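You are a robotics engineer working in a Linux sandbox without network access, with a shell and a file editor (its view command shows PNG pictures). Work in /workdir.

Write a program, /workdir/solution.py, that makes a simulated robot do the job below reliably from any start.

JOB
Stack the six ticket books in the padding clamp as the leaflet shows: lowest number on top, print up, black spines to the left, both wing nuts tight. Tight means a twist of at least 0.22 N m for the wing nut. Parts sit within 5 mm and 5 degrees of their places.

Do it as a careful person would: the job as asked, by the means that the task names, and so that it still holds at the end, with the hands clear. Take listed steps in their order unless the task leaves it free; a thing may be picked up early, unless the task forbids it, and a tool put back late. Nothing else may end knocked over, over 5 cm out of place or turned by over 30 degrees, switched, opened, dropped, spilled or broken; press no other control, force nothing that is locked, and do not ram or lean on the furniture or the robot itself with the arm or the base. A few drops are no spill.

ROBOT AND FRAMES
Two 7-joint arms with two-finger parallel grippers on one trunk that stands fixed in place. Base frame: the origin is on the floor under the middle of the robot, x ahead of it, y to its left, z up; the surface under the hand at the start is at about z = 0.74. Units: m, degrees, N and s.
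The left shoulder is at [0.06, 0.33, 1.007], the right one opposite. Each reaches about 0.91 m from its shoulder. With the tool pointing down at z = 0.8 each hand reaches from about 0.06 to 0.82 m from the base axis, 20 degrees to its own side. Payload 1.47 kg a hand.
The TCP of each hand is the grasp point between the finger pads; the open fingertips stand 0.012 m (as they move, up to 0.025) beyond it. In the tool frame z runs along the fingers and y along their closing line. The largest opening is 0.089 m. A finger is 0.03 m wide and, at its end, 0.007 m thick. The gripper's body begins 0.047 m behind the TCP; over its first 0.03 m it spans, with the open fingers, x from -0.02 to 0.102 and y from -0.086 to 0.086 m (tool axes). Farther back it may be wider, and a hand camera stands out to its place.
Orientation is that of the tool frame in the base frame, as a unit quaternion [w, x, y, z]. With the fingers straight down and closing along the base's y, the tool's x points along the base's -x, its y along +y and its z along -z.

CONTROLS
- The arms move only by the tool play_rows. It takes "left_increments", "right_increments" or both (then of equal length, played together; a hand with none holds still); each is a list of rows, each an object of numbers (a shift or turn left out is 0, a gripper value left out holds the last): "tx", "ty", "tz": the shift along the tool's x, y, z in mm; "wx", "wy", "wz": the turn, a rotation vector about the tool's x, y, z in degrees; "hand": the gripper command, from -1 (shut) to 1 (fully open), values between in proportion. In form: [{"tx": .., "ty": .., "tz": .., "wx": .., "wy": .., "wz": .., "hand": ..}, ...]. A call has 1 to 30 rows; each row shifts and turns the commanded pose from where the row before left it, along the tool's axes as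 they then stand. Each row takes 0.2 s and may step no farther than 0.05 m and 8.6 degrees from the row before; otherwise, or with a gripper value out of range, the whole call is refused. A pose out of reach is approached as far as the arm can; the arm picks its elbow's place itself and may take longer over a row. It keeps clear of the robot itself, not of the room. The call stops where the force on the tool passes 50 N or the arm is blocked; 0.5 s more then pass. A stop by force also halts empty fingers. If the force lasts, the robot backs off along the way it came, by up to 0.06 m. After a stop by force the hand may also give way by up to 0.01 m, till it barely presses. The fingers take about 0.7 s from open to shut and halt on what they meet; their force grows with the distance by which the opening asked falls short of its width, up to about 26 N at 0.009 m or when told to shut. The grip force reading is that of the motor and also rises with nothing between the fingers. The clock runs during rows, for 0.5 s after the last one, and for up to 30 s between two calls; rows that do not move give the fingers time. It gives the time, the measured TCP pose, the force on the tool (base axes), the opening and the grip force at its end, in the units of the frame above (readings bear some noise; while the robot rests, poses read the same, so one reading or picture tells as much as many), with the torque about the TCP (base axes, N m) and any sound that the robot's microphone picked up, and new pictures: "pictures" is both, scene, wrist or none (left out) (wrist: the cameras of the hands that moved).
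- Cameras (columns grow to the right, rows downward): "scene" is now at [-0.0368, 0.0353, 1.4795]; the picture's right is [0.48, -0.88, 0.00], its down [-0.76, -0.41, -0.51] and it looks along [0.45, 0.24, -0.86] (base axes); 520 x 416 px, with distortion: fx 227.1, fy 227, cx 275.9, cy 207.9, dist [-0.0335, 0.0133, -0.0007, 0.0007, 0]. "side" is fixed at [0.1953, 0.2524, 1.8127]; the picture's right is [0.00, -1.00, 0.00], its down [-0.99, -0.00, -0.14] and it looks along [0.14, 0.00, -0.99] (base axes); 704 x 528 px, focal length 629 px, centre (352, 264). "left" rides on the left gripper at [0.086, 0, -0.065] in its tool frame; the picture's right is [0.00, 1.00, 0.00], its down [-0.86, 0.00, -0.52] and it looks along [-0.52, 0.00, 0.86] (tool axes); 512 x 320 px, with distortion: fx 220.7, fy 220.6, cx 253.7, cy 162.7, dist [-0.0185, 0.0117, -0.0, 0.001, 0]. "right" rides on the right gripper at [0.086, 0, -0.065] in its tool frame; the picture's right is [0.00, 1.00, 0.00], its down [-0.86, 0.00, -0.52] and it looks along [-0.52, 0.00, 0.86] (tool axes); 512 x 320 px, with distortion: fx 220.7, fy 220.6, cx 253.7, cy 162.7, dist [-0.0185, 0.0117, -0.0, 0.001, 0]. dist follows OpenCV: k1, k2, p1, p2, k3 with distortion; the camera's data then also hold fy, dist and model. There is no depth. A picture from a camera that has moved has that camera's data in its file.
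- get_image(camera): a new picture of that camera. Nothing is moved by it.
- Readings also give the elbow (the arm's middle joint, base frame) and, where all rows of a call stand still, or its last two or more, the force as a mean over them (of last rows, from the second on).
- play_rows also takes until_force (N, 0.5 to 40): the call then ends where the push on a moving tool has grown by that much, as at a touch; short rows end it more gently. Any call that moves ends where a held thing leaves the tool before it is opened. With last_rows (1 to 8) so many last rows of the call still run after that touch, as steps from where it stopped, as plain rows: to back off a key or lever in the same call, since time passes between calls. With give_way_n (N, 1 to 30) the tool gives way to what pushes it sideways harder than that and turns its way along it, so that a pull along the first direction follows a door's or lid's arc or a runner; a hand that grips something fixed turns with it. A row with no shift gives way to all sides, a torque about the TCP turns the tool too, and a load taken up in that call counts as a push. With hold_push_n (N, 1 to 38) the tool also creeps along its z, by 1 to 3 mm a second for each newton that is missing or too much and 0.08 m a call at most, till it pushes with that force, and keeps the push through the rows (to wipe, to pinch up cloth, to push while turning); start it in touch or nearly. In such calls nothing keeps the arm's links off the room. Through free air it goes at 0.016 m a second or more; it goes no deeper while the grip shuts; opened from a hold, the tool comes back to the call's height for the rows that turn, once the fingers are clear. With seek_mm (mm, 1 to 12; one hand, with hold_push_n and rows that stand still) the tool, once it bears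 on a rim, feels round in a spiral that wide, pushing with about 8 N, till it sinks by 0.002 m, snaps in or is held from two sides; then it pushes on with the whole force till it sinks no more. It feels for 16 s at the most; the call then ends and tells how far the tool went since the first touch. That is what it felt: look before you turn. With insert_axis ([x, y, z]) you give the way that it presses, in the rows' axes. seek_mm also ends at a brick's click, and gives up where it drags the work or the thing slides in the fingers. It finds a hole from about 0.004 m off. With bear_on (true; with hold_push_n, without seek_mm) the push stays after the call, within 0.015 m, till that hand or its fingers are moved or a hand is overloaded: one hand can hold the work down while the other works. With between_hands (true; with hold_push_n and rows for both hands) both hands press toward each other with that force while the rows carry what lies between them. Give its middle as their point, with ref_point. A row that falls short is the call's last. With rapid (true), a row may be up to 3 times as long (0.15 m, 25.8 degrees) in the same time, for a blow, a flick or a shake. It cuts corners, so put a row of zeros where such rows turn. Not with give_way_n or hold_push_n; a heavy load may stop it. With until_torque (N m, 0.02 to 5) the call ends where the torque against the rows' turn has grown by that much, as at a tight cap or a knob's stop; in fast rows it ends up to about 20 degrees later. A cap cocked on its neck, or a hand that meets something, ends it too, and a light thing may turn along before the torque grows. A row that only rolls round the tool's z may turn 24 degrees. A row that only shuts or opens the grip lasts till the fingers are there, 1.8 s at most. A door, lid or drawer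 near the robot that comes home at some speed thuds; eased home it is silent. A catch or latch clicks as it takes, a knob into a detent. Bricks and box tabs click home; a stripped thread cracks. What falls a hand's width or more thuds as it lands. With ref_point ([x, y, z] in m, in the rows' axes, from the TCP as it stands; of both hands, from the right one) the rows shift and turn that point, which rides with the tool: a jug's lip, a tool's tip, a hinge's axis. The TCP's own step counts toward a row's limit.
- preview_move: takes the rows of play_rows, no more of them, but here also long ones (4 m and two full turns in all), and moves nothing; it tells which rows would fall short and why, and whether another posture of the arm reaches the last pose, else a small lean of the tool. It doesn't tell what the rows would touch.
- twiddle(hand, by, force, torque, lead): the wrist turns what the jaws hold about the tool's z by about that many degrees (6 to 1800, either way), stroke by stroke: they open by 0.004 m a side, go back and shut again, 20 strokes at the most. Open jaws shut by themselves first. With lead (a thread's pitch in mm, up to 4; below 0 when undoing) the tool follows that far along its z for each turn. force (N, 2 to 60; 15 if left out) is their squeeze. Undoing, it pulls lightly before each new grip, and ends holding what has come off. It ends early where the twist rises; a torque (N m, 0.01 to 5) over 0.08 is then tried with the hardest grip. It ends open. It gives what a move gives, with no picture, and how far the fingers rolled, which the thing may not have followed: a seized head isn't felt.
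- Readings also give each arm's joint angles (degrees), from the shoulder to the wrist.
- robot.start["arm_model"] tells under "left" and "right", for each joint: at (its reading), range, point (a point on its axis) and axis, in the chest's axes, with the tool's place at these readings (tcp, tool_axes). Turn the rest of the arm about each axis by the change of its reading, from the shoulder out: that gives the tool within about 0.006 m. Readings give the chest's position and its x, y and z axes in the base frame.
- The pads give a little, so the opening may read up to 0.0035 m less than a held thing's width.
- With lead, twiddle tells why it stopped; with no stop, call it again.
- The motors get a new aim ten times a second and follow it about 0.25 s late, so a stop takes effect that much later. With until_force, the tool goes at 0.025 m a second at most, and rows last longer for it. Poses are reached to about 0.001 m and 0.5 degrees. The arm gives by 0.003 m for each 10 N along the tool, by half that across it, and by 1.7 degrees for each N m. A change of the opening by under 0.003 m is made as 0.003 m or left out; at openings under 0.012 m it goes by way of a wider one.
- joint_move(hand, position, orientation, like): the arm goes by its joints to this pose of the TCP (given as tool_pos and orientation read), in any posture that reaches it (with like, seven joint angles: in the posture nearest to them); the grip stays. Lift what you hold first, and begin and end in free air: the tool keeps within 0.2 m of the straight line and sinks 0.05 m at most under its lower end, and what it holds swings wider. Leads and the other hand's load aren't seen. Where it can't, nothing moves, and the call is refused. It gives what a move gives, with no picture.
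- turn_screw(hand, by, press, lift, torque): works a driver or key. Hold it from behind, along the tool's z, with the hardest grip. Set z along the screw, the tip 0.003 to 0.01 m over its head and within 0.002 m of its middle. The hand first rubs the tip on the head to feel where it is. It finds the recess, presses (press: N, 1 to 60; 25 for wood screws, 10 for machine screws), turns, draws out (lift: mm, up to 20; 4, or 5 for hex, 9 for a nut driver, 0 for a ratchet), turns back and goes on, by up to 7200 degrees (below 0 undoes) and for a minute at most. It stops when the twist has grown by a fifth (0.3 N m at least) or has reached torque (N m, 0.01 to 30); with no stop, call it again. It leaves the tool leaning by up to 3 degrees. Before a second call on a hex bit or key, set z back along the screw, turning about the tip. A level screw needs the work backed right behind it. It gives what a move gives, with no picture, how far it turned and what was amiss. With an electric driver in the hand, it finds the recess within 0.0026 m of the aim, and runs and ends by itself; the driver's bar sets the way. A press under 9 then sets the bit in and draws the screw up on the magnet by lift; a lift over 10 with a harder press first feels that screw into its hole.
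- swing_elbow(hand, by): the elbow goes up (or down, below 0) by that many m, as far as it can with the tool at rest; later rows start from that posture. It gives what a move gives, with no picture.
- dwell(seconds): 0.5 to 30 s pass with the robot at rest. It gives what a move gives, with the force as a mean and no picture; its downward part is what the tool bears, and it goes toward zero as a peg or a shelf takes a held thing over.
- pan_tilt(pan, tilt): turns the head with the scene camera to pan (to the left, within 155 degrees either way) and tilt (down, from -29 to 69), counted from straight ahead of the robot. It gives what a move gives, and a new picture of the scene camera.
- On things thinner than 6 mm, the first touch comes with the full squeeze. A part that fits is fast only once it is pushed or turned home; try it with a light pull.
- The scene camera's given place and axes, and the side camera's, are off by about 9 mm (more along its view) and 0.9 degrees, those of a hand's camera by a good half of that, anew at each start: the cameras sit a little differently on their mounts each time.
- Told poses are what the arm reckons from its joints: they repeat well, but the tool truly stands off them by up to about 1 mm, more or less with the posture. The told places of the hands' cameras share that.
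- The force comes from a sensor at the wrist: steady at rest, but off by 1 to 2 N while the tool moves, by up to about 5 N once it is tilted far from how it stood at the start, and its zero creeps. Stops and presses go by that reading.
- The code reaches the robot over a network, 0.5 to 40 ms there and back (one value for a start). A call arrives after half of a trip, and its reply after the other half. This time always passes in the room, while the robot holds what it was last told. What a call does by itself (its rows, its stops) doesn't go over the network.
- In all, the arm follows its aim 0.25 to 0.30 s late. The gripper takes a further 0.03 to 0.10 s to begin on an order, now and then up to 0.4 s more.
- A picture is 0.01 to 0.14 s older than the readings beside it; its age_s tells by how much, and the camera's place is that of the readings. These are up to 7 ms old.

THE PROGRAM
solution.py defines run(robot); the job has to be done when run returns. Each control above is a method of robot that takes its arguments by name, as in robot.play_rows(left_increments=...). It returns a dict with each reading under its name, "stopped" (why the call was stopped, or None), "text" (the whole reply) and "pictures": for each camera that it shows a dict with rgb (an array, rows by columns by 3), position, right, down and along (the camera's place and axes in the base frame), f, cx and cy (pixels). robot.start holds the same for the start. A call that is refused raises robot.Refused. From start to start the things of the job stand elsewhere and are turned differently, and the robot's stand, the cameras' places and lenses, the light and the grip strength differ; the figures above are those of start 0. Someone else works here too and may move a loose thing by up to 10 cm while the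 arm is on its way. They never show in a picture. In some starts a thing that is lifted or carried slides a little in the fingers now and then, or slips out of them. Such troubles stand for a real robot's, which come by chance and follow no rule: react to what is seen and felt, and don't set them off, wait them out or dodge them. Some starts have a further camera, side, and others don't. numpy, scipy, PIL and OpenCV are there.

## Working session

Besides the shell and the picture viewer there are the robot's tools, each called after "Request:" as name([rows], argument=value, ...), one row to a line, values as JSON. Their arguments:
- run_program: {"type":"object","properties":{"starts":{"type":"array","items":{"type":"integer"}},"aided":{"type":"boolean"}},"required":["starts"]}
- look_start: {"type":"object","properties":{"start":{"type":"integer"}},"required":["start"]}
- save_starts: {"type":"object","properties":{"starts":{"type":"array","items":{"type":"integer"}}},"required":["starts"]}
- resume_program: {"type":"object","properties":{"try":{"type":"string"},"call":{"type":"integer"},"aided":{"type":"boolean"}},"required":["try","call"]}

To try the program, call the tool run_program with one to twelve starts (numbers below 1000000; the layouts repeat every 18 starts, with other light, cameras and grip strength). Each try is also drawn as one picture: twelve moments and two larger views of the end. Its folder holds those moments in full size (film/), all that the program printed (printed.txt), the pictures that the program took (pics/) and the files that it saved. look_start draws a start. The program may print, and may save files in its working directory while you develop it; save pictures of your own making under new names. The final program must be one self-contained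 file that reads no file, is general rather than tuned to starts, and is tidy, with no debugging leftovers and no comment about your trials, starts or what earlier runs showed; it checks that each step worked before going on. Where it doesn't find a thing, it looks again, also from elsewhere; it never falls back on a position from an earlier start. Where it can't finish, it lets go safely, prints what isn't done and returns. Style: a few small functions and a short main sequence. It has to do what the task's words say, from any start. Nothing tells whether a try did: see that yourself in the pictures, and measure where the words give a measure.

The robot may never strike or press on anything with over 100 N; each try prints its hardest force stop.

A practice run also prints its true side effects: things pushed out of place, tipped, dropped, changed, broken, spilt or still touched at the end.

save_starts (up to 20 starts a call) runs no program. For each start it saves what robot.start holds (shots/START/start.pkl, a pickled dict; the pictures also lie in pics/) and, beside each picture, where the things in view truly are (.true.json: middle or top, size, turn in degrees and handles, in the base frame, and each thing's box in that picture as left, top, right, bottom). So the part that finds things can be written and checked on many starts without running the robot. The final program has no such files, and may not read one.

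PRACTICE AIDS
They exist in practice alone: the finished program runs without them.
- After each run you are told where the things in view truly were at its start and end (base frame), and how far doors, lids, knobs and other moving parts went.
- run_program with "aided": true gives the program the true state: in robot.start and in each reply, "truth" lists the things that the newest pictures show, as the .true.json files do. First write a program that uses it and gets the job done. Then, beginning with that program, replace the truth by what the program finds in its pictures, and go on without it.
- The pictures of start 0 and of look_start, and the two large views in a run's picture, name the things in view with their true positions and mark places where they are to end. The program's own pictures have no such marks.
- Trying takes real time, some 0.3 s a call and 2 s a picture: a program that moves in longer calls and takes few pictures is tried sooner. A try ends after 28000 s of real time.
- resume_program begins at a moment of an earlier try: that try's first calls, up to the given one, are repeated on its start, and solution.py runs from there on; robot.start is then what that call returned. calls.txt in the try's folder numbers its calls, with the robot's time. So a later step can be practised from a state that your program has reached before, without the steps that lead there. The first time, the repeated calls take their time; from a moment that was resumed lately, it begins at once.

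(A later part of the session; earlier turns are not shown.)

View /workdir/runs/069_start136/film.png

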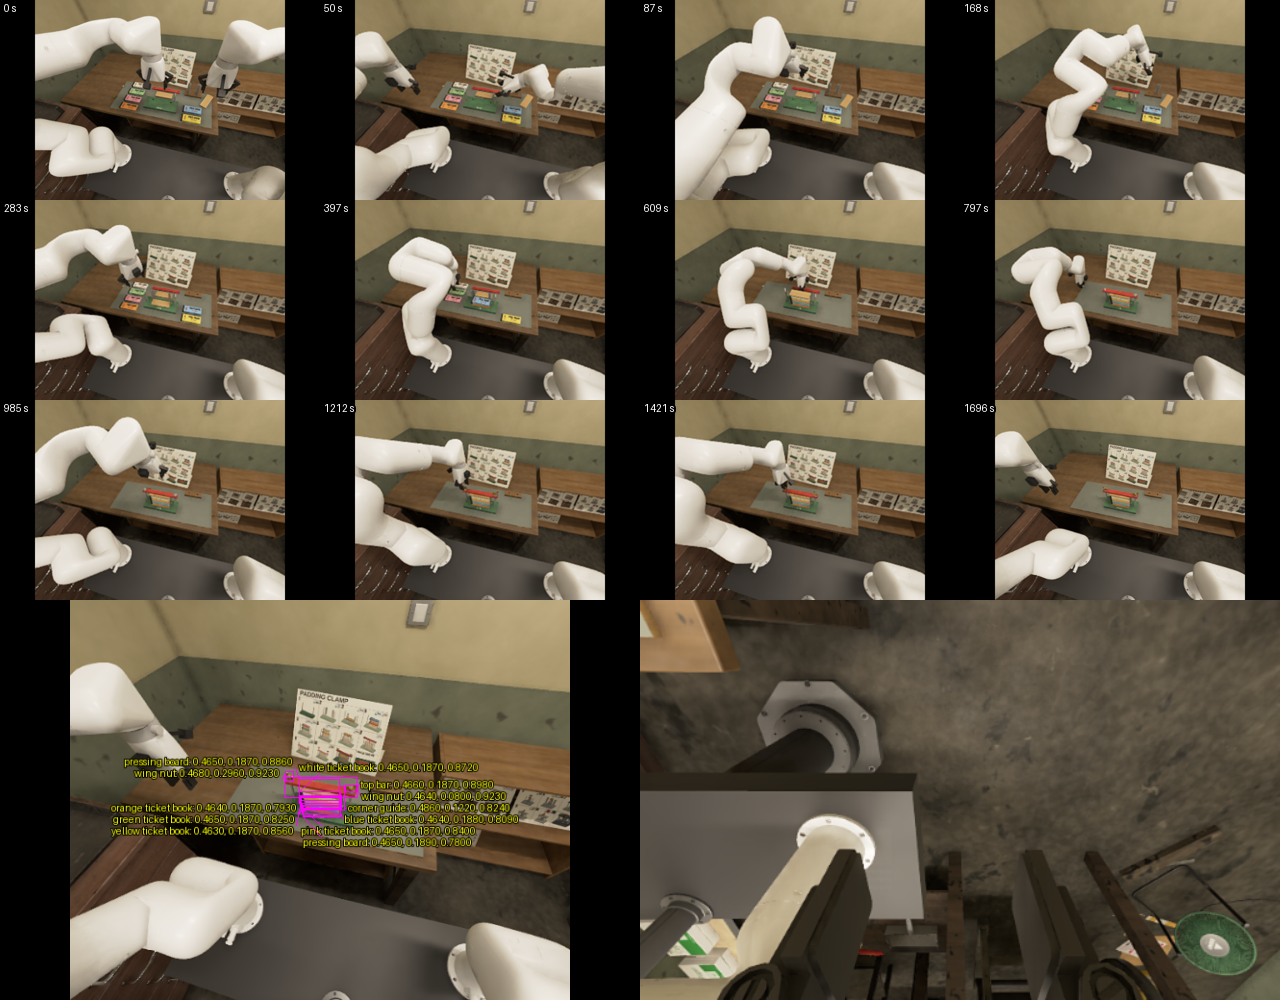

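```bash
cd /workdir && ls runs/069_start136 runs/069_start136/film && tail -30 runs/069_start136/calls.txt | cut -c1-260 && grep -n "def wind" -A32 solution.py
```

```text
runs/069_start136:
calls.txt
film
film.png
pics
printed.txt
solution.py

runs/069_start136/film:
00_0s.png
01_50s.png
02_87s.png
03_168s.png
04_283s.png
05_397s.png
06_609s.png
07_797s.png
08_985s.png
09_1212s.png
10_1421s.png
11_1696s.png
850 1645.7 s play_rows
851 1647.6 s play_rows
852 1647.7 s get_image
853 1649.8 s play_rows
854 1649.8 s get_image
855 1652.5 s play_rows
856 1654.0 s play_rows
857 1654.1 s get_image
858 1661.5 s play_rows
859 1662.4 s play_rows
860 1663.6 s play_rows
861 1665.8 s play_rows
862 1667.3 s play_rows
863 1668.4 s play_rows
864 1671.1 s play_rows
865 1672.9 s play_rows
866 1672.9 s get_image
867 1674.7 s play_rows
868 1674.7 s get_image
869 1677.4 s play_rows
870 1678.9 s play_rows
871 1678.9 s get_image
872 1686.5 s play_rows
873 1687.5 s play_rows
874 1688.5 s play_rows
875 1689.5 s play_rows
876 1690.8 s play_rows
877 1692.0 s play_rows
878 1694.7 s play_rows
879 1696.2 s play_rows
1212:    def wind(self, arm, seat, strokes):
1213-        """Turns a nut down (below zero: up) by that many half turns at most. Gives how far it sank and whether it is tight."""
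1214-        nut, way, sunk = self.sight_nut(arm, seat), np.sign(strokes), 0
1215-        centre = nut[:3, 3] + (0.0135 + fingertip(0.012)) * UP
1216-        end = arm.bearing(pose(centre, down(0))) - 100 * way
1217-        start = end + 170 * way + wrap(heading(nut[:3, 0]) - end - 170 * way, 180)
1218-        arm.travel(pose(centre + 0.015 * UP, down(start)), 0.05)
1219-        for stroke in range(abs(strokes)):
1220-            if stroke:
1221-                start = end + 180 * way
1222-                arm.roll(arm.yaw - start)
1223-            arm.move(pose(centre - sunk * UP, down(start)))
1224-            zero = arm.get("torque")[2]
1225-            arm.grip(0.012)
1226-            stopped = not arm.roll(start - end + SLACK * way, 7, until_torque=0.12 if way > 0 else 1.5)
1227-            for _ in range(30 * stopped):
1228-                if arm.get("torque")[2] - zero < TIGHT:
1229-                    arm.roll(1)
1230-            sunk += (start - arm.yaw - SLACK * way) / 360 * PITCH
1231-            twist = arm.get("torque")[2] - zero
1232-            arm.grip(0.05)
1233-            if stopped:
1234-                break
1235-        return sunk, twist >= TIGHT
1236-
1237-    def bears(self, arm, y):
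1238-        """Presses on the bar at y. True if it springs back, as it does on the books and doesn't on a rod's shoulder."""
1239-        top, heights = self.clamp @ pose([0, y, STACK_TOP + BAR.size[2] + fingertip(0)], down(90)), []
1240-        arm.travel(shifted(top, 0.02 * UP), 0)
1241-        if arm.feel(shifted(top, -0.006 * UP), 2) < 0.002:
1242-            raise Trouble("the bar is not on the stack")
1243-        for force in (20, 3):
1244-            arm.play([{}] * 10, hold_push_n=force, bear_on=True)
```

```bash
cd /workdir && for d in runs/069_start*; do cmp -s $d/solution.py solution.py && echo -n "same "; done; echo; ls runs/069_start129/pics | tail -8; cat runs/069_start129/printed.txt | head; python - <<'E'
import glob
from PIL import Image, ImageDraw
ds=sorted(glob.glob('runs/069_start*'))
M=Image.new('RGB',(512*3,320*4))
for i,d in enumerate(ds):
    ps=sorted(p for p in glob.glob(d+'/pics/*.png') if 'left' in p or 'right' in p)
    im=Image.open(ps[-3]).convert('RGB')
    ImageDraw.Draw(im).text((5,5),d[-8:]+' '+ps[-3].split('/')[-1],fill='yellow')
    M.paste(im,(512*(i%3),320*(i//3)))
M.save('tmp/end069.png')
E
grep -n "^TIGHT\|^SOCKET\|^ROD_Y" solution.py
```

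```text
same same same same same same same same same same same same 
874_left.json
874_left.png
911_left.json
911_left.png
913_left.json
913_left.png
916_left.json
916_left.png
The books are stacked in the clamp and both wing nuts are tight.
511:ROD_Y, PEG, SPINE, PITCH = 0.108, 0.013, 0.013, 0.00125
512:SOCKET = np.array([0.028, 0.0725])
822:TIGHT, EMPTY = 0.36, 0.001  # the twist to reach, in N m, and the opening of fingers shut on nothing
```

View /workdir/tmp/end069.png

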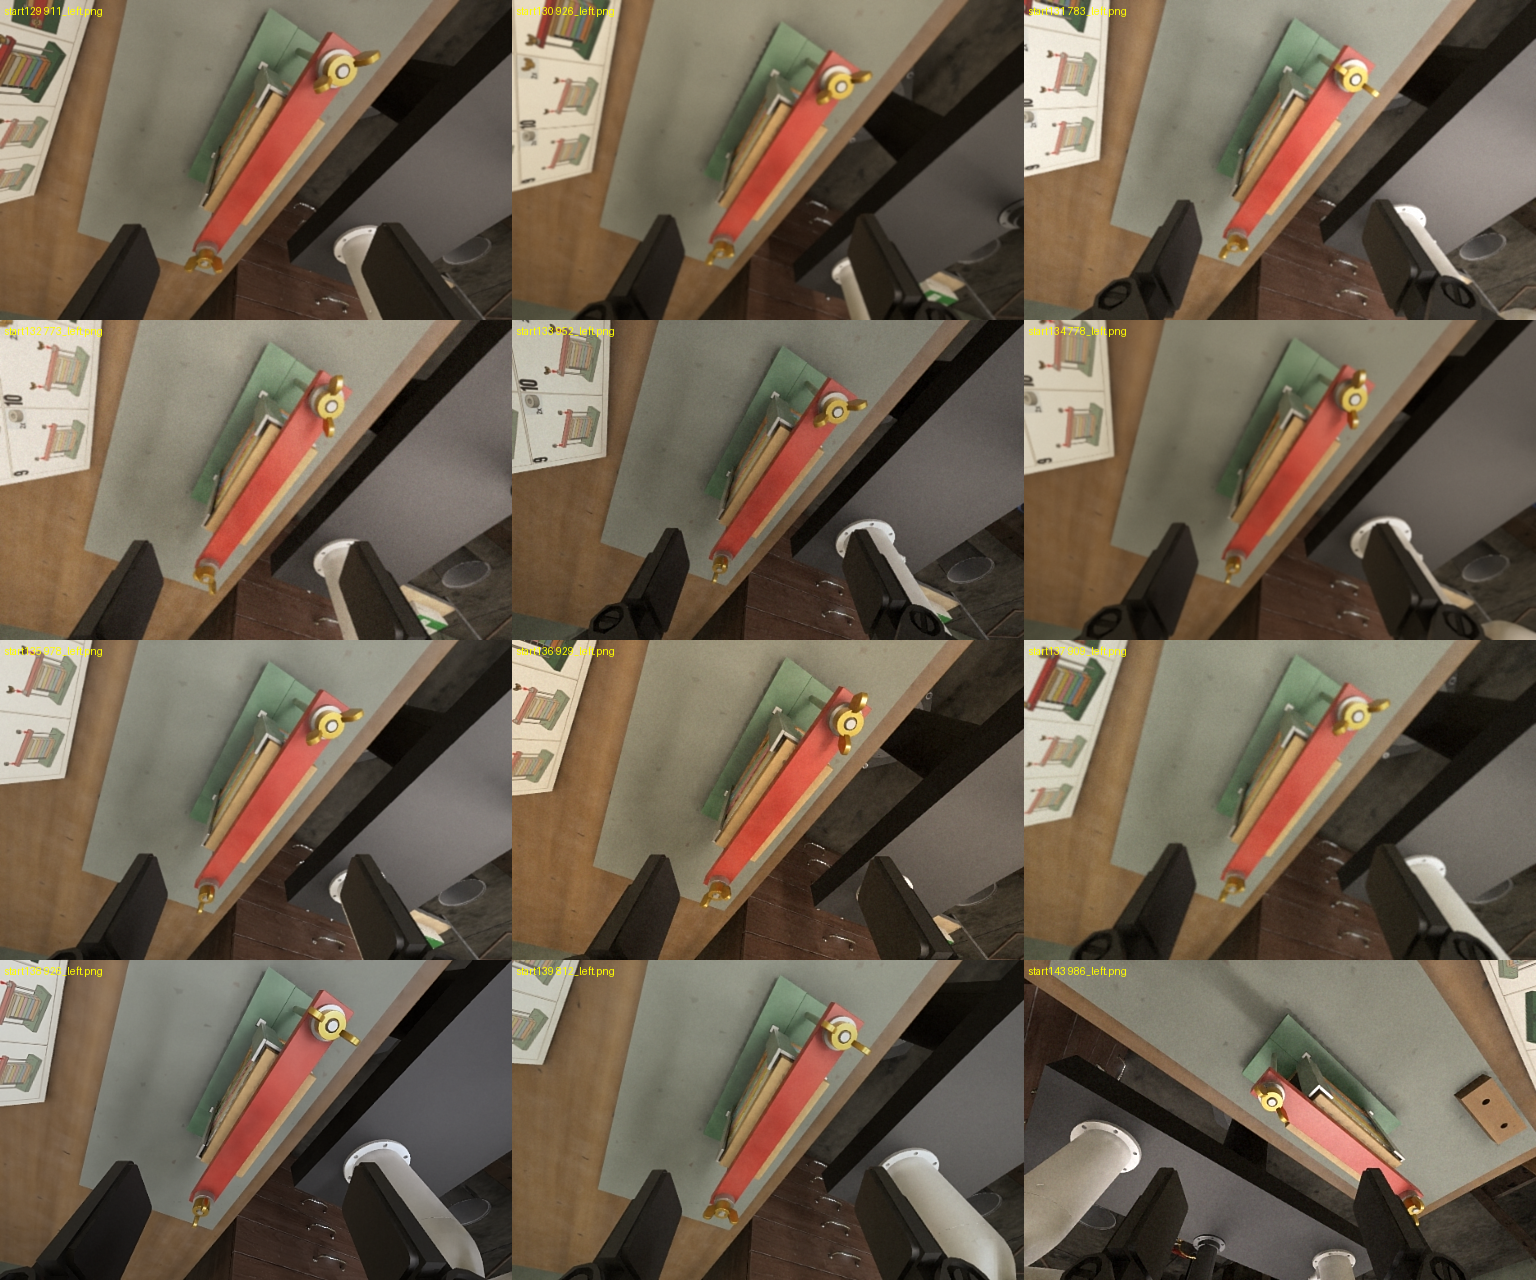

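```bash
cd /workdir && cmp solution.py runs/069_start143/solution.py && echo identical; grep -n "^import\|^from\|open(\|truth\|pickle\|imwrite\|\.save(\|\.load(\|print(" solution.py; grep -c "^def run" solution.py; grep -niE "start [0-9]|trial|debug|todo|earlier run" solution.py
```

```text
identical
6:import copy
7:from collections import namedtuple
8:from contextlib import suppress
10:import cv2
11:import numpy as np
12:from numpy.linalg import inv, norm
13:from PIL import Image, ImageDraw, ImageFont
14:from scipy.spatial.transform import Rotation
1191:                print(f"Trouble with the {kind.name}: {trouble}.")
1292:            print("Trouble with the wing nuts: they don't squeeze the books.")
1315:        print("The books are stacked in the clamp and both wing nuts are tight.")
1317:        print(f"Stopped: {trouble}. Not done: {', '.join([step[0].name for step in left] + ['tightening the nuts'])}.")
1
```

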